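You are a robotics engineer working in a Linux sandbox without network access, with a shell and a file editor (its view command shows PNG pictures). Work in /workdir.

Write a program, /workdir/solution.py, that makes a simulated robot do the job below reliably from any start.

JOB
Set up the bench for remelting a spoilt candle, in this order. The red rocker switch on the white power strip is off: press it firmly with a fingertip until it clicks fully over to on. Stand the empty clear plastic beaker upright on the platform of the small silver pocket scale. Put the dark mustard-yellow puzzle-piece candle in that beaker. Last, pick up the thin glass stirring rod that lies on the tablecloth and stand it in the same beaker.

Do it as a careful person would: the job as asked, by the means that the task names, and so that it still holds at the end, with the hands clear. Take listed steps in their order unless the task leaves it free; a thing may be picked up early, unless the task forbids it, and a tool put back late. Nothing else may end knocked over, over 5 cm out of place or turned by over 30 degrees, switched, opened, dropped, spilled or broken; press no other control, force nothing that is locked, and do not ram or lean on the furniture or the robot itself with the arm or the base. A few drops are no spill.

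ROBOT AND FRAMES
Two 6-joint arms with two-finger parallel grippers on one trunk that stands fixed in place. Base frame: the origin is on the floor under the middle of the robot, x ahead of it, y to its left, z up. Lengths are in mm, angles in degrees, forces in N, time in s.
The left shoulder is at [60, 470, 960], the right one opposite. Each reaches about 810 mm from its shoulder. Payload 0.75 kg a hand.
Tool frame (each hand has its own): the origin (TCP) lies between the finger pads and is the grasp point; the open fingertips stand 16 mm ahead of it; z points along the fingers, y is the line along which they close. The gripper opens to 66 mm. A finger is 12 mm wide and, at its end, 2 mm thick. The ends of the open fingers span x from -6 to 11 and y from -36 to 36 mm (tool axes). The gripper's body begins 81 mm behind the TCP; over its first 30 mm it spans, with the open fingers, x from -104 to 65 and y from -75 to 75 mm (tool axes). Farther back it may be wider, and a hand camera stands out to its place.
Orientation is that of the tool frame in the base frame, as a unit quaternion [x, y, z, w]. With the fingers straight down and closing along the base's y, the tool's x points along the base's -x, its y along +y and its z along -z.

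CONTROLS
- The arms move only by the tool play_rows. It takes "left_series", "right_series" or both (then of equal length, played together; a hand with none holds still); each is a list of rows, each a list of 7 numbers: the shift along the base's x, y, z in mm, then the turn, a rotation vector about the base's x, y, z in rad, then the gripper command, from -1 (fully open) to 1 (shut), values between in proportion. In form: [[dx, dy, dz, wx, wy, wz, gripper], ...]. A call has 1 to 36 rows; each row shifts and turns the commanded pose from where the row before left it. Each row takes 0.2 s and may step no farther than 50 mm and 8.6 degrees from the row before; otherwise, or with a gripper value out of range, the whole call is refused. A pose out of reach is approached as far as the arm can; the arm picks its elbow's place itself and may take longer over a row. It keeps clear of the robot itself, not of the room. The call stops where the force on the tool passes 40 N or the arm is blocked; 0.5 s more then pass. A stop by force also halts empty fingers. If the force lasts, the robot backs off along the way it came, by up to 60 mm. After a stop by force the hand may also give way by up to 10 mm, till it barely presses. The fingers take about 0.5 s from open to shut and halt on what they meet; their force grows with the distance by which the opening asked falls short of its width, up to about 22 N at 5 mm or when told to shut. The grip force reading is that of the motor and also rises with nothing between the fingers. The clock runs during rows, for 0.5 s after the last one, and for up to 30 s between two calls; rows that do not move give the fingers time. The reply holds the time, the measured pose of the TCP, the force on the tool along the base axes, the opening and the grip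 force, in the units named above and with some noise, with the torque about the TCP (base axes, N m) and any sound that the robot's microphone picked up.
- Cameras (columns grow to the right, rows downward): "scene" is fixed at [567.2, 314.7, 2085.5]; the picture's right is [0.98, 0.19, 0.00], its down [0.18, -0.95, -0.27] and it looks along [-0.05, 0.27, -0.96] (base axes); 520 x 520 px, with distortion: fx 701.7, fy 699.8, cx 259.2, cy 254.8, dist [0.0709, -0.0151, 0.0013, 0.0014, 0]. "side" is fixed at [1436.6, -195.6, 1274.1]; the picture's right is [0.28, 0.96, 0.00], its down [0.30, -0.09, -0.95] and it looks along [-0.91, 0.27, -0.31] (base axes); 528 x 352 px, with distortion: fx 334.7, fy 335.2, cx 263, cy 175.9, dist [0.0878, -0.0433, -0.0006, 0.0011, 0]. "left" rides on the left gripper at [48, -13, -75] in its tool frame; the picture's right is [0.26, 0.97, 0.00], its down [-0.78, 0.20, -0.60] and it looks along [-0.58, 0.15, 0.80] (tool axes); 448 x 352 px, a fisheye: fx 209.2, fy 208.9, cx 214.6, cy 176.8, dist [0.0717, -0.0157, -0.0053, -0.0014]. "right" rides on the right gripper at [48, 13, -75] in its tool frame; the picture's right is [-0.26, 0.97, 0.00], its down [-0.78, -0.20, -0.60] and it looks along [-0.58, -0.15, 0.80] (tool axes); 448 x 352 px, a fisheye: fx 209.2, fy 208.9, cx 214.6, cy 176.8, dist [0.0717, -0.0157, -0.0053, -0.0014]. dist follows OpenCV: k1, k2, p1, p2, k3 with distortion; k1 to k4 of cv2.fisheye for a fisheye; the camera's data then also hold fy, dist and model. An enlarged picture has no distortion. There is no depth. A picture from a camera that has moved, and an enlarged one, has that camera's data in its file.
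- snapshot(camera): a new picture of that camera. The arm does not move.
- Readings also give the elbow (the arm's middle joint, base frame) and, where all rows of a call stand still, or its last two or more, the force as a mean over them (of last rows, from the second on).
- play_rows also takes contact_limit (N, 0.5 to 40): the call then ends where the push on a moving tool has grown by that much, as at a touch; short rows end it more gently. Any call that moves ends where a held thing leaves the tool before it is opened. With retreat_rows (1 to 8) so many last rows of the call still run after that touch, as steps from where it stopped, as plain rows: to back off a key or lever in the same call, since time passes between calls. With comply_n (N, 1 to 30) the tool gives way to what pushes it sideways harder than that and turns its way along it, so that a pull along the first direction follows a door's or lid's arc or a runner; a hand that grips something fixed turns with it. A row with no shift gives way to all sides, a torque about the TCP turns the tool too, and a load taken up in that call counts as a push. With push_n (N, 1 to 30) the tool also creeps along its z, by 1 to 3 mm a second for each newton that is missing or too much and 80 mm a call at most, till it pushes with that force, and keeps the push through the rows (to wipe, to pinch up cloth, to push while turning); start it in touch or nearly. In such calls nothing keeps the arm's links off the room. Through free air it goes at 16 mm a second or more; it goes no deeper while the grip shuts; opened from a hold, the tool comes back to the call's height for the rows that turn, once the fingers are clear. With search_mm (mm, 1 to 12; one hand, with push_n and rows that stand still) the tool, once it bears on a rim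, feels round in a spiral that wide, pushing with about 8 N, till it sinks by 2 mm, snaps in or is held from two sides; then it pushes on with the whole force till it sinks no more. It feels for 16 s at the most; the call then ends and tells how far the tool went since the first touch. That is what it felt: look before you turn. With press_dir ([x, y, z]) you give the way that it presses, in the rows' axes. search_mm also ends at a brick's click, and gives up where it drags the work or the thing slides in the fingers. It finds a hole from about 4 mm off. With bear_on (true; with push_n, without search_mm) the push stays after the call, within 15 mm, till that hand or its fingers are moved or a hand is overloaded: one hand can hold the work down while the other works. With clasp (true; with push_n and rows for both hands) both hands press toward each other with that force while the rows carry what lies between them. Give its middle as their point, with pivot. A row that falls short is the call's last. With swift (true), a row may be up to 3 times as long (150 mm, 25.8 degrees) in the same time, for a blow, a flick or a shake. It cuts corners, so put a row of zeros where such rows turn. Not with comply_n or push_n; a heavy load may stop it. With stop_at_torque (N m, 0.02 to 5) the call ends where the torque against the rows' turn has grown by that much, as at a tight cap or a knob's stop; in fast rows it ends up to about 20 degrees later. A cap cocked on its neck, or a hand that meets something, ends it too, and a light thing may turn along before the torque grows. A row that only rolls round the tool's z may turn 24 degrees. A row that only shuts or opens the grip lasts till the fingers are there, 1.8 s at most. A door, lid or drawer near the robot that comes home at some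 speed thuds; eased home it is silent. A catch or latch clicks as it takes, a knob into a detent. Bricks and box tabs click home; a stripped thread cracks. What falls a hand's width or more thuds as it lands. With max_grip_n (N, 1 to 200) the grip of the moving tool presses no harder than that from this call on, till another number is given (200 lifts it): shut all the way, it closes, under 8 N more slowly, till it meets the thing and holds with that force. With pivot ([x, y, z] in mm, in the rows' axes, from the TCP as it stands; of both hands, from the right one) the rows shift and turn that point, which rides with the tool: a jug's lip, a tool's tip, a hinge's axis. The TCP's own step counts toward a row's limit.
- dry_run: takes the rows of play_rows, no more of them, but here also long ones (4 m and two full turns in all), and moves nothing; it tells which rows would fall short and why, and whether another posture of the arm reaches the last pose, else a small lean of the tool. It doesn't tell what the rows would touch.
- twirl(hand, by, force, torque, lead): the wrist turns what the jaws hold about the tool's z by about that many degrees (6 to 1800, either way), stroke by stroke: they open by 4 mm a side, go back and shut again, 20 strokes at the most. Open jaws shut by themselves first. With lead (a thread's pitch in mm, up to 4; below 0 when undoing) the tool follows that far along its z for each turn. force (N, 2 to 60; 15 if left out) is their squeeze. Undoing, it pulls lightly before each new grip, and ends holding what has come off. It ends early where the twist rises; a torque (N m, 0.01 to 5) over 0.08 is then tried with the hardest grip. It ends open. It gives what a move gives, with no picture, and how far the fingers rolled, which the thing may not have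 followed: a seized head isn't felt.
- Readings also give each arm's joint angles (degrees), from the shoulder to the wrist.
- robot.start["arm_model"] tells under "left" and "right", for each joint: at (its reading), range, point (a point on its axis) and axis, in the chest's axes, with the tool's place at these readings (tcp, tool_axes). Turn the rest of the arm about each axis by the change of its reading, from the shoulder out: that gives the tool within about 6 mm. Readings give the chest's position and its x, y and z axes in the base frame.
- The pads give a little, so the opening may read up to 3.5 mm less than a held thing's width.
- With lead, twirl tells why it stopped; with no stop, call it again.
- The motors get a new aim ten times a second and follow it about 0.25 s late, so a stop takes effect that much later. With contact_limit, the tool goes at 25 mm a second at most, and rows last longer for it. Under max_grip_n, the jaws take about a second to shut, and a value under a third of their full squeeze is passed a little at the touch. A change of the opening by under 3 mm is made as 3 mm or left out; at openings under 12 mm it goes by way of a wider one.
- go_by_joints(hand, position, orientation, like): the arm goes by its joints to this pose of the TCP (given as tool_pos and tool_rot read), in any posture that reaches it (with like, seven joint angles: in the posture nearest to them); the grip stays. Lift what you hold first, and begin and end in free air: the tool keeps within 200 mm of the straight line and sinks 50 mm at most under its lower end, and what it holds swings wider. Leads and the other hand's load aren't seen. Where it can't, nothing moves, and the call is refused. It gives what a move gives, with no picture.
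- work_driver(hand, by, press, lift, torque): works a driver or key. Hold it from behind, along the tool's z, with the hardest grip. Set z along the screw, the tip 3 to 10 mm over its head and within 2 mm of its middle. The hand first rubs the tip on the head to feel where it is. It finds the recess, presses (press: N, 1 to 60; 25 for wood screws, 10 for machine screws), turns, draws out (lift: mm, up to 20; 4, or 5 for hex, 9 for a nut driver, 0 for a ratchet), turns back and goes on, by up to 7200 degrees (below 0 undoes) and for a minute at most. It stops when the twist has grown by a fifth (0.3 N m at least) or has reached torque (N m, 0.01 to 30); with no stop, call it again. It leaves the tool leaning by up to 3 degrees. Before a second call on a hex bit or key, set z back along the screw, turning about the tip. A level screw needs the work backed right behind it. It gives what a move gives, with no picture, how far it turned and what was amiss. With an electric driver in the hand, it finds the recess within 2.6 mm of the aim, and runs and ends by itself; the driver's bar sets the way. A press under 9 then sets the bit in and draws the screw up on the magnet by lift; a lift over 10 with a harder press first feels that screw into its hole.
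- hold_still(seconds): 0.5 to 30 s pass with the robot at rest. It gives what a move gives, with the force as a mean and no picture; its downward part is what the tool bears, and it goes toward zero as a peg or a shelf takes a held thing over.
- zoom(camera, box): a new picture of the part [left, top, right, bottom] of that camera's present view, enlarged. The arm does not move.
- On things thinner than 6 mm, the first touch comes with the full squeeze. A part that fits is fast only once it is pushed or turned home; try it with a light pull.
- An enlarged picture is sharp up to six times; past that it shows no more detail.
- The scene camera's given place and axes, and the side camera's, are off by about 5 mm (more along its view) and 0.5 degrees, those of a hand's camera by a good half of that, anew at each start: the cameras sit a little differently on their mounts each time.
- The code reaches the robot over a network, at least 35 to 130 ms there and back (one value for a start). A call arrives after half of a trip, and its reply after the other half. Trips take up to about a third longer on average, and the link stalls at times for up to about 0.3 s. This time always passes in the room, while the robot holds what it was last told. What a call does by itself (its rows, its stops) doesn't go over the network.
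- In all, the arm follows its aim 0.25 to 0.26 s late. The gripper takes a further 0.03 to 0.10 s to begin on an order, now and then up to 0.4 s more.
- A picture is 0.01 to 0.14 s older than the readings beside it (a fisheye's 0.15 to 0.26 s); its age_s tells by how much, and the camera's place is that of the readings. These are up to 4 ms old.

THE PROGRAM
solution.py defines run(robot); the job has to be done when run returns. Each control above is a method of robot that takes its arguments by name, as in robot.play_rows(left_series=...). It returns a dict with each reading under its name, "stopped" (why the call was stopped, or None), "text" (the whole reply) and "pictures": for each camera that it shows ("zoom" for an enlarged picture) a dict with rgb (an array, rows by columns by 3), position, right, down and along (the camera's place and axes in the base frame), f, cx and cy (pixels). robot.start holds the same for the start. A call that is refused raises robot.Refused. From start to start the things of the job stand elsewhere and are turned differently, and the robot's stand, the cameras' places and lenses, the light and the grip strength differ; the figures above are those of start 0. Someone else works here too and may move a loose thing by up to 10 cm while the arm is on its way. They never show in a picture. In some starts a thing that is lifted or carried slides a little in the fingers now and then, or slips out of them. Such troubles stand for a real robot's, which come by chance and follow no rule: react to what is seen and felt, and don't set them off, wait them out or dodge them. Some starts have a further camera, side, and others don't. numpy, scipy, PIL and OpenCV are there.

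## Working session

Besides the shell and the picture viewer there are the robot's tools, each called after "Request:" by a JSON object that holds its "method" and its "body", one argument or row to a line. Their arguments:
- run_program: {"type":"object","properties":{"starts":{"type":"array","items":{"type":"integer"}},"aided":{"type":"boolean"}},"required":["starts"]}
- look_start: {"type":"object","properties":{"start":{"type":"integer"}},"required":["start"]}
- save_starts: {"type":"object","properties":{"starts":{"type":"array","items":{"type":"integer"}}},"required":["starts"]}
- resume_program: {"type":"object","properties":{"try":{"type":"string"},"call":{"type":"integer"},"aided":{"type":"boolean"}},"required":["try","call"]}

Start 0 reads:
time: 0.0
left_tool_pos: [253.7, 364.2, 1089.5]
left_tool_rot: [0.0, 1.0, 0.002, -0.003]
left_contact_force: [-0.5, 0.4, 0.6]
left_torque: [0.05, 0.03, 0.02]
left_grip_width: 65.9
left_finger_force: 0.0
left_joint angles: [28.6, -25.6, 0.0, 109.3, 0.0, 96.7, 28.5]
left_elbow: [-6.8, 507.0, 1256.2]
right_tool_pos: [396.4, -469.4, 1036.8]
right_tool_rot: [-0.002, 1.0, 0.001, -0.003]
right_contact_force: [1.1, -0.5, -0.3]
right_torque: [0.02, -0.01, 0.0]
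right_grip_width: 65.9
right_finger_force: 0.1
right_joint angles: [0.1, -3.9, 0.0, 99.0, 0.1, 85.4, -0.2]
right_elbow: [98.9, -470.0, 1263.2]
chest position: [-0.1, 0.0, 960.0]
chest axes: [[1.0, 0.0, 0.0], [0.0, 1.0, 0.0], [0.0, 0.0, 1.0]]
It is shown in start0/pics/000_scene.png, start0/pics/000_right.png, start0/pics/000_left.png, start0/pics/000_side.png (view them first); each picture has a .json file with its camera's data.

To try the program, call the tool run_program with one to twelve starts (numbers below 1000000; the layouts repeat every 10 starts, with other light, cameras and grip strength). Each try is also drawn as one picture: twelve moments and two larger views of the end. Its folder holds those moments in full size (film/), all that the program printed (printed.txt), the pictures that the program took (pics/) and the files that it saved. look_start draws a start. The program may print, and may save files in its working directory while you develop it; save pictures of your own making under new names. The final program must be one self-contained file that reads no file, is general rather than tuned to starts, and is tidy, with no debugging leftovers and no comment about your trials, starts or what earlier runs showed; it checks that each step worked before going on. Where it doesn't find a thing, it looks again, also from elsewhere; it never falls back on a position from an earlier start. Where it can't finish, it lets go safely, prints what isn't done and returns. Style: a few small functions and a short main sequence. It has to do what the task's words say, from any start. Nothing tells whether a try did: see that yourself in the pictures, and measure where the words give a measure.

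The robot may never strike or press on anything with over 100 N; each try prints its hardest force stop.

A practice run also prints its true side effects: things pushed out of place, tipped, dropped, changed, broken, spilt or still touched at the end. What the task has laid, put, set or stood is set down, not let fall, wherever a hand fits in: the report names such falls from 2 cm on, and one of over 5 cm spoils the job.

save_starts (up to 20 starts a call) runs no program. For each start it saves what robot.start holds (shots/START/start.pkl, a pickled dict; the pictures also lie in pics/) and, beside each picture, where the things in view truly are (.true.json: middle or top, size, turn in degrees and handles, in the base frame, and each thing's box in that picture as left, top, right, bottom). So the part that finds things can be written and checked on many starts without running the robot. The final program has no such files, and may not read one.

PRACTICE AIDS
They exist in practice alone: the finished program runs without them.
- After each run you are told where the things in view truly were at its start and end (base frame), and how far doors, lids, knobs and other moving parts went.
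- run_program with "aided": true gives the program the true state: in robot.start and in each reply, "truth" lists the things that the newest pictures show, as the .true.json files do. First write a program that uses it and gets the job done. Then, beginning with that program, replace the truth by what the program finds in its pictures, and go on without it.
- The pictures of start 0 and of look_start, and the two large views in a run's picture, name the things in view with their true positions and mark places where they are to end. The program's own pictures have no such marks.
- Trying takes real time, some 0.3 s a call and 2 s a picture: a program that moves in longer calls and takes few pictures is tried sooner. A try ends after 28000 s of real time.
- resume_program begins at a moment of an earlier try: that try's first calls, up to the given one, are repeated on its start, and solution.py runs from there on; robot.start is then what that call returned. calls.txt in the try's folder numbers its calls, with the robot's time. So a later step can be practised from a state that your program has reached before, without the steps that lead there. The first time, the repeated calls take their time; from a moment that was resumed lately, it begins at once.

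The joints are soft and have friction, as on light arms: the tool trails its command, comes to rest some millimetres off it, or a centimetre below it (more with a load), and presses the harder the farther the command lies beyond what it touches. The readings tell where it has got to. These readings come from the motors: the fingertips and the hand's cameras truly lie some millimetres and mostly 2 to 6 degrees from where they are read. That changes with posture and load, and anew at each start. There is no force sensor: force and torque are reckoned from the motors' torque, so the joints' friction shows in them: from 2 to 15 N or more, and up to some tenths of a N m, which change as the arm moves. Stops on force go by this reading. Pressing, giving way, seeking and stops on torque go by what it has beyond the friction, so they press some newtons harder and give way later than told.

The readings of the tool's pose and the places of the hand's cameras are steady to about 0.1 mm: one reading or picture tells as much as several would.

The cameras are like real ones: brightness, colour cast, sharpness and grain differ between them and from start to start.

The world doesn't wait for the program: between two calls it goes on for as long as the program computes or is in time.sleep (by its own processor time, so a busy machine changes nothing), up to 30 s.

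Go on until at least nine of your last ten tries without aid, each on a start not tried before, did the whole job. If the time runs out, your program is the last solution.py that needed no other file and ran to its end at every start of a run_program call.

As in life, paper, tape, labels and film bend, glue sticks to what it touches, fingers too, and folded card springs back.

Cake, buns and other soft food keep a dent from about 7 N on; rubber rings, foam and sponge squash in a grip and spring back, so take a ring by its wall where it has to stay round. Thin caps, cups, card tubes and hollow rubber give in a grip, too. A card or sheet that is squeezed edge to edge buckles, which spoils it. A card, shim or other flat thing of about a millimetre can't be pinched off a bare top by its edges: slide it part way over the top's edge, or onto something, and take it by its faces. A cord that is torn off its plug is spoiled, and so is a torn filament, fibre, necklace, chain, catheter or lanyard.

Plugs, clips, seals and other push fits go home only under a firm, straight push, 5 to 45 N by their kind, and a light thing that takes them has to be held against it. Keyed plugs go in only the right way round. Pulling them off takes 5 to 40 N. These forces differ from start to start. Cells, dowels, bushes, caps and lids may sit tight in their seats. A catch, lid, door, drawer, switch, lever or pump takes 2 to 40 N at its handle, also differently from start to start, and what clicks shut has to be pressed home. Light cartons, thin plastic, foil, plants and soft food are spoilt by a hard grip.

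```bash
cd /workdir; ls -laR . | head -50; cat start0/pics/*.json; nproc; python3 --version; python3 -c "import cv2, scipy, numpy; print(cv2.__version__, scipy.__version__, numpy.__version__)"
```

```text
.:
total 16
drwxr-xr-x  4 agent agent 4096 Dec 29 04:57 .
drwxr-xr-x 22 root  root  4096 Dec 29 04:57 ..
drwxr-xr-x  2 agent agent 4096 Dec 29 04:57 pics
drwxr-xr-x  3 agent agent 4096 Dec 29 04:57 start0

./pics:
total 8
drwxr-xr-x 2 agent agent 4096 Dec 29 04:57 .
drwxr-xr-x 4 agent agent 4096 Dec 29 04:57 ..

./start0:
total 12
drwxr-xr-x 3 agent agent 4096 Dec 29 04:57 .
drwxr-xr-x 4 agent agent 4096 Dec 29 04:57 ..
drwxr-xr-x 2 agent agent 4096 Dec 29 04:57 pics

./start0/pics:
total 1208
drwxr-xr-x 2 agent agent   4096 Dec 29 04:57 .
drwxr-xr-x 3 agent agent   4096 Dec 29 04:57 ..
-rw-r--r-- 1 agent agent    272 Jan  1  1970 000_left.json
-rw-r--r-- 1 agent agent 217883 Jan  1  1970 000_left.png
-rw-r--r-- 1 agent agent    277 Jan  1  1970 000_right.json
-rw-r--r-- 1 agent agent 219753 Jan  1  1970 000_right.png
-rw-r--r-- 1 agent agent    271 Jan  1  1970 000_scene.json
-rw-r--r-- 1 agent agent 477222 Jan  1  1970 000_scene.png
-rw-r--r-- 1 agent agent    275 Jan  1  1970 000_side.json
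-rw-r--r-- 1 agent agent 290087 Jan  1  1970 000_side.png
{"position": [205.7, 350.2, 1163.1], "right": [-0.2545, 0.9671, 0.0053], "down": [0.779, 0.2018, 0.5936], "along": [0.573, 0.1551, -0.8047], "f": 209.2, "cx": 214.6, "cy": 176.8, "fy": 208.9, "dist": [0.0717, -0.0157, -0.0053, -0.0014], "model": "fisheye", "age_s": 0.192}{"position": [349.2, -456.9, 1111.6], "right": [0.2529, 0.9675, -0.0005], "down": [0.7807, -0.2037, 0.5908], "along": [0.5715, -0.1497, -0.8069], "f": 209.2, "cx": 214.6, "cy": 176.8, "fy": 208.9, "dist": [0.0717, -0.0157, -0.0053, -0.0014], "model": "fisheye", "age_s": 0.208}{"position": [567.2, 314.7, 2085.5], "right": [0.9823, 0.1875, 0.0], "down": [0.1804, -0.9452, -0.272], "along": [-0.051, 0.2672, -0.9623], "f": 701.7, "cx": 259.2, "cy": 254.8, "fy": 699.8, "dist": [0.0709, -0.0151, 0.0013, 0.0014, 0], "model": "radial", "age_s": 0.027}{"position": [1436.6, -195.6, 1274.1], "right": [0.2811, 0.9597, 0.0], "down": [0.299, -0.0876, -0.9502], "along": [-0.9119, 0.2671, -0.3116], "f": 334.7, "cx": 263.0, "cy": 175.9, "fy": 335.2, "dist": [0.0878, -0.0433, -0.0006, 0.0011, 0], "model": "radial", "age_s": 0.052}2
Python 3.13.15
4.12.0 1.16.1 2.3.5
```

View /workdir/start0/pics/000_scene.png

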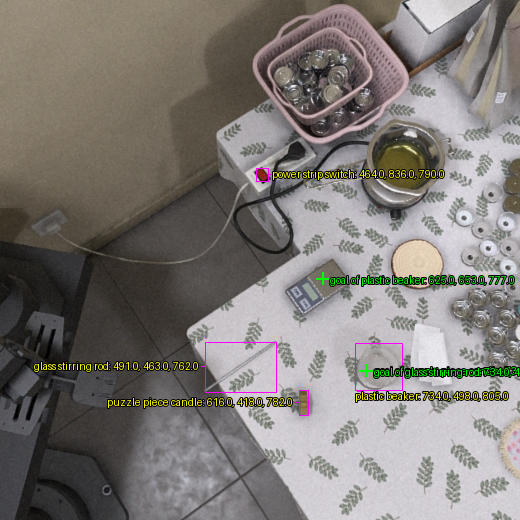

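View /workdir/start0/pics/000_side.png

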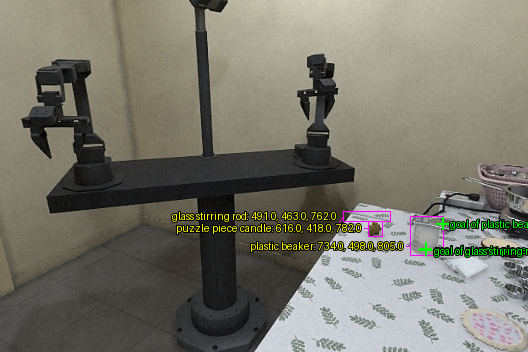

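View /workdir/start0/pics/000_left.png

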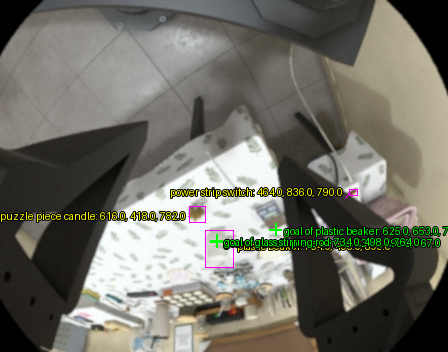

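View /workdir/start0/pics/000_right.png

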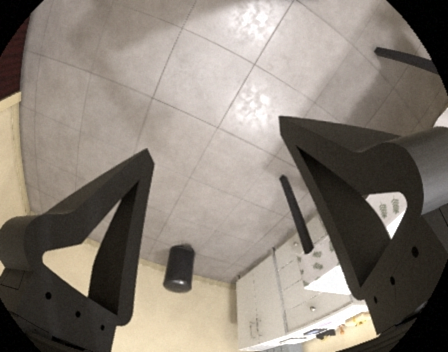

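Request:
{"method": "save_starts", "body": {
  "starts": [0,1,2,3,4,5,6,7,8,9,10,11,12,13,14,15,16,17,18,19]
}}

```text
shots/0: start.pkl, pics/000_scene.true.json, pics/000_right.true.json, pics/000_left.true.json, pics/000_side.true.json
shots/1: start.pkl, pics/000_scene.true.json, pics/000_right.true.json, pics/000_left.true.json, pics/000_side.true.json
shots/2: start.pkl, pics/000_scene.true.json, pics/000_right.true.json, pics/000_left.true.json, pics/000_side.true.json
shots/3: start.pkl, pics/000_scene.true.json, pics/000_right.true.json, pics/000_left.true.json, pics/000_side.true.json
shots/4: start.pkl, pics/000_scene.true.json, pics/000_right.true.json, pics/000_left.true.json, pics/000_side.true.json
shots/5: start.pkl, pics/000_scene.true.json, pics/000_right.true.json, pics/000_left.true.json, pics/000_side.true.json
shots/6: start.pkl, pics/000_scene.true.json, pics/000_right.true.json, pics/000_left.true.json, pics/000_side.true.json
shots/7: start.pkl, pics/000_scene.true.json, pics/000_right.true.json, pics/000_left.true.json, pics/000_side.true.json
shots/8: start.pkl, pics/000_scene.true.json, pics/000_right.true.json, pics/000_left.true.json, pics/000_side.true.json
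shots/9: start.pkl, pics/000_scene.true.json, pics/000_right.true.json, pics/000_left.true.json, pics/000_side.true.json
shots/10: start.pkl, pics/000_scene.true.json, pics/000_right.true.json, pics/000_left.true.json, pics/000_side.true.json
shots/11: start.pkl, pics/000_scene.true.json, pics/000_right.true.json, pics/000_left.true.json, pics/000_side.true.json
shots/12: start.pkl, pics/000_scene.true.json, pics/000_right.true.json, pics/000_left.true.json, pics/000_side.true.json
shots/13: start.pkl, pics/000_scene.true.json, pics/000_right.true.json, pics/000_left.true.json, pics/000_side.true.json
shots/14: start.pkl, pics/000_scene.true.json, pics/000_right.true.json, pics/000_left.true.json, pics/000_side.true.json
shots/15: start.pkl, pics/000_scene.true.json, pics/000_right.true.json, pics/000_left.true.json, pics/000_side.true.json
shots/16: start.pkl, pics/000_scene.true.json, pics/000_right.true.json, pics/000_left.true.json, pics/000_side.true.json
shots/17: start.pkl, pics/000_scene.true.json, pics/000_right.true.json, pics/000_left.true.json, pics/000_side.true.json
shots/18: start.pkl, pics/000_scene.true.json, pics/000_right.true.json, pics/000_left.true.json, pics/000_side.true.json
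shots/19: start.pkl, pics/000_scene.true.json, pics/000_right.true.json, pics/000_left.true.json, pics/000_side.true.json
```

```bash
cd /workdir; ls -R shots/0; cat shots/0/pics/000_scene.true.json; echo; cat shots/0/pics/000_left.true.json; python3 -c "
import pickle
d=pickle.load(open('shots/0/start.pkl','rb'))
for k,v in d.items():
    if k=='pictures':
        for c,p in v.items(): print(c,{a:(b if a!='rgb' else b.shape) for a,b in p.items()})
    else: print(k,v)
"
```

```text
shots/0:
pics
start.pkl

shots/0/pics:
000_left.json
000_left.png
000_left.true.json
000_right.json
000_right.png
000_right.true.json
000_scene.json
000_scene.png
000_scene.true.json
000_side.json
000_side.png
000_side.true.json
{"time_s": 0.0, "things": [{"name": "power strip switch", "centre": [464.0, 836.0, 790.0], "handles": [[463.0, 837.0, 793.0]], "moves": "turns", "axis": [0.71, 0.71, 0.0], "pivot": [464.0, 836.0, 788.0], "now": -12.0, "shut_open": [-12.0, 12.0], "box": [256, 168, 268, 181]}, {"name": "plastic beaker", "centre": [734.0, 498.0, 805.0], "size": [73.0, 71.0, 91.0], "yaw": -144.0, "tilt": 0, "foot_top_z": [760.0, 851.0], "box": [355, 343, 402, 390]}, {"name": "scale platform", "top": [625.0, 653.0, 777.0], "size": [52.0, 58.0], "yaw": -45.0}, {"name": "puzzle piece candle", "centre": [616.0, 418.0, 782.0], "size": [44.0, 13.0, 44.0], "yaw": 100.0, "tilt": 0, "foot_top_z": [760.0, 804.0], "box": [299, 390, 308, 415]}, {"name": "glass stirring rod", "centre": [491.0, 463.0, 762.0], "size": [5.0, 5.0, 160.0], "yaw": -45.0, "tilt": 90, "foot_top_z": [760.0, 765.0], "box": [205, 342, 276, 392]}, {"name": "wax beaker", "top": [734.0, 498.0, 764.0], "size": [46.0, 46.0], "yaw": -144.0}]}
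{"time_s": 0.0, "things": [{"name": "power strip switch", "centre": [464.0, 836.0, 790.0], "handles": [[463.0, 837.0, 793.0]], "moves": "turns", "axis": [0.71, 0.71, 0.0], "pivot": [464.0, 836.0, 788.0], "now": -12.0, "shut_open": [-12.0, 12.0], "box": [349, 189, 357, 195]}, {"name": "plastic beaker", "centre": [734.0, 498.0, 805.0], "size": [73.0, 71.0, 91.0], "yaw": -144.0, "tilt": 0, "foot_top_z": [760.0, 851.0], "box": [205, 230, 233, 267]}, {"name": "scale platform", "top": [625.0, 653.0, 777.0], "size": [52.0, 58.0], "yaw": -45.0}, {"name": "puzzle piece candle", "centre": [616.0, 418.0, 782.0], "size": [44.0, 13.0, 44.0], "yaw": 100.0, "tilt": 0, "foot_top_z": [760.0, 804.0], "box": [189, 206, 205, 222]}, {"name": "glass stirring rod", "centre": [491.0, 463.0, 762.0], "size": [5.0, 5.0, 160.0], "yaw": -45.0, "tilt": 90, "foot_top_z": [760.0, 765.0]}, {"name": "wax beaker", "top": [734.0, 498.0, 764.0], "size": [46.0, 46.0], "yaw": -144.0}]}stopped None
text time: 0.0
left_tool_pos: [253.7, 364.2, 1089.5]
left_tool_rot: [0.0, 1.0, 0.002, -0.003]
left_contact_force: [-0.5, 0.4, 0.6]
left_torque: [0.05, 0.03, 0.02]
left_grip_width: 65.9
left_finger_force: 0.0
left_joint angles: [28.6, -25.6, 0.0, 109.3, 0.0, 96.7, 28.5]
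left_elbow: [-6.8, 507.0, 1256.2]
right_tool_pos: [396.4, -469.4, 1036.8]
right_tool_rot: [-0.002, 1.0, 0.001, -0.003]
right_contact_force: [1.1, -0.5, -0.3]
right_torque: [0.02, -0.01, 0.0]
right_grip_width: 65.9
right_finger_force: 0.1
right_joint angles: [0.1, -3.9, 0.0, 99.0, 0.1, 85.4, -0.2]
right_elbow: [98.9, -470.0, 1263.2]
chest position: [-0.1, 0.0, 960.0]
chest axes: [[1.0, 0.0, 0.0], [0.0, 1.0, 0.0], [0.0, 0.0, 1.0]]
time 0.0
left_tool_pos [253.7, 364.2, 1089.5]
left_tool_rot [0.0, 1.0, 0.002, -0.003]
left_contact_force [-0.5, 0.4, 0.6]
left_torque [0.05, 0.03, 0.02]
left_grip_width 65.9
left_finger_force 0.0
left_joint angles [28.6, -25.6, 0.0, 109.3, 0.0, 96.7, 28.5]
left_elbow [-6.8, 507.0, 1256.2]
right_tool_pos [396.4, -469.4, 1036.8]
right_tool_rot [-0.002, 1.0, 0.001, -0.003]
right_contact_force [1.1, -0.5, -0.3]
right_torque [0.02, -0.01, 0.0]
right_grip_width 65.9
right_finger_force 0.1
right_joint angles [0.1, -3.9, 0.0, 99.0, 0.1, 85.4, -0.2]
right_elbow [98.9, -470.0, 1263.2]
chest position [-0.1, 0.0, 960.0]
chest axes [[1.0, 0.0, 0.0], [0.0, 1.0, 0.0], [0.0, 0.0, 1.0]]
scene {'position': array([ 567.2,  314.7, 2085.5]), 'right': array([0.9823, 0.1875, 0.    ]), 'down': array([ 0.1804, -0.9452, -0.272 ]), 'along': array([-0.051 ,  0.2672, -0.9623]), 'f': 701.7, 'cx': 259.2, 'cy': 254.8, 'fy': 699.8, 'dist': array([ 0.0709, -0.0151,  0.0013,  0.0014,  0.    ]), 'model': 'radial', 'age_s': 0.027, 'rgb': (520, 520, 3)}
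right {'position': array([ 349.2, -456.9, 1111.6]), 'right': array([ 2.529e-01,  9.675e-01, -5.000e-04]), 'down': array([ 0.7807, -0.2037,  0.5908]), 'along': array([ 0.5715, -0.1497, -0.8069]), 'f': 209.2, 'cx': 214.6, 'cy': 176.8, 'fy': 208.9, 'dist': array([ 0.0717, -0.0157, -0.0053, -0.0014]), 'model': 'fisheye', 'age_s': 0.208, 'rgb': (352, 448, 3)}
left {'position': array([ 205.7,  350.2, 1163.1]), 'right': array([-0.2545,  0.9671,  0.0053]), 'down': array([0.779 , 0.2018, 0.5936]), 'along': array([ 0.573 ,  0.1551, -0.8047]), 'f': 209.2, 'cx': 214.6, 'cy': 176.8, 'fy': 208.9, 'dist': array([ 0.0717, -0.0157, -0.0053, -0.0014]), 'model': 'fisheye', 'age_s': 0.192, 'rgb': (352, 448, 3)}
side {'position': array([1436.6, -195.6, 1274.1]), 'right': array([0.2811, 0.9597, 0.    ]), 'down': array([ 0.299 , -0.0876, -0.9502]), 'along': array([-0.9119,  0.2671, -0.3116]), 'f': 334.7, 'cx': 263.0, 'cy': 175.9, 'fy': 335.2, 'dist': array([ 0.0878, -0.0433, -0.0006,  0.0011,  0.    ]), 'model': 'radial', 'age_s': 0.052, 'rgb': (352, 528, 3)}
arm_model {'left': {'at': [28.64, -25.65, 0.0, 109.33, 0.0, 96.74, 28.54], 'range': [[-175.0, 175.0], [-104.0, 70.0], [0.0, 0.0], [2.0, 178.0], [-175.0, 175.0], [-105.0, 126.0], [-175.0, 175.0]], 'point': [[60.0, 470.0, -48.0], [60.0, 470.0, 0.0], [60.0, 470.0, 0.0], [-6.9, 506.5, 296.2], [167.6, 411.2, 318.2], [254.8, 363.6, 329.2], [254.2, 364.0, 224.5]], 'axis': [[0.0, 0.0, -1.0], [0.4793, 0.8776, 0.0], [0.0, 0.0, 0.0], [0.4793, 0.8776, 0.0], [-0.8723, 0.4764, -0.1101], [0.4793, 0.8776, 0.0001], [0.0063, -0.0036, 1.0]], 'slides': [False, False, False, False, False, False, False], 'tcp': [253.6, 364.3, 129.5], 'tool_axes': [[-1.0, 0.0009, 0.0056], [0.0009, 1.0, 0.0036], [-0.0056, 0.0036, -1.0]]}, 'right': {'at': [0.1, -3.87, 0.0, 99.0,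 0.06, 85.35, -0.19], 'range': [[-175.0, 175.0], [-104.0, 70.0], [0.0, 0.0], [2.0, 178.0], [-175.0, 175.0], [-105.0, 126.0], [-175.0, 175.0]], 'point': [[60.0, -470.0, -48.1], [60.0, -470.0, 0.0], [60.0, -470.0, 0.0], [99.2, -469.9, 303.3], [298.4, -469.6, 285.4], [398.0, -469.4, 276.5], [397.1, -469.3, 171.7]], 'axis': [[0.0, 0.0, 1.0], [-0.0017, 1.0, 0.0], [0.0, 0.0, 0.0], [-0.0017, 1.0, 0.0], [0.996, 0.0017, -0.0896], [-0.0016, 1.0, 0.001], [-0.0086, 0.001, -1.0]], 'slides': [False, False, False, False, False, False, False], 'tcp': [396.3, -469.2, 76.7], 'tool_axes': [[-1.0, -0.004, 0.0078], [-0.004, 1.0, 0.001], [-0.0078, 0.001, -1.0]]}}
```

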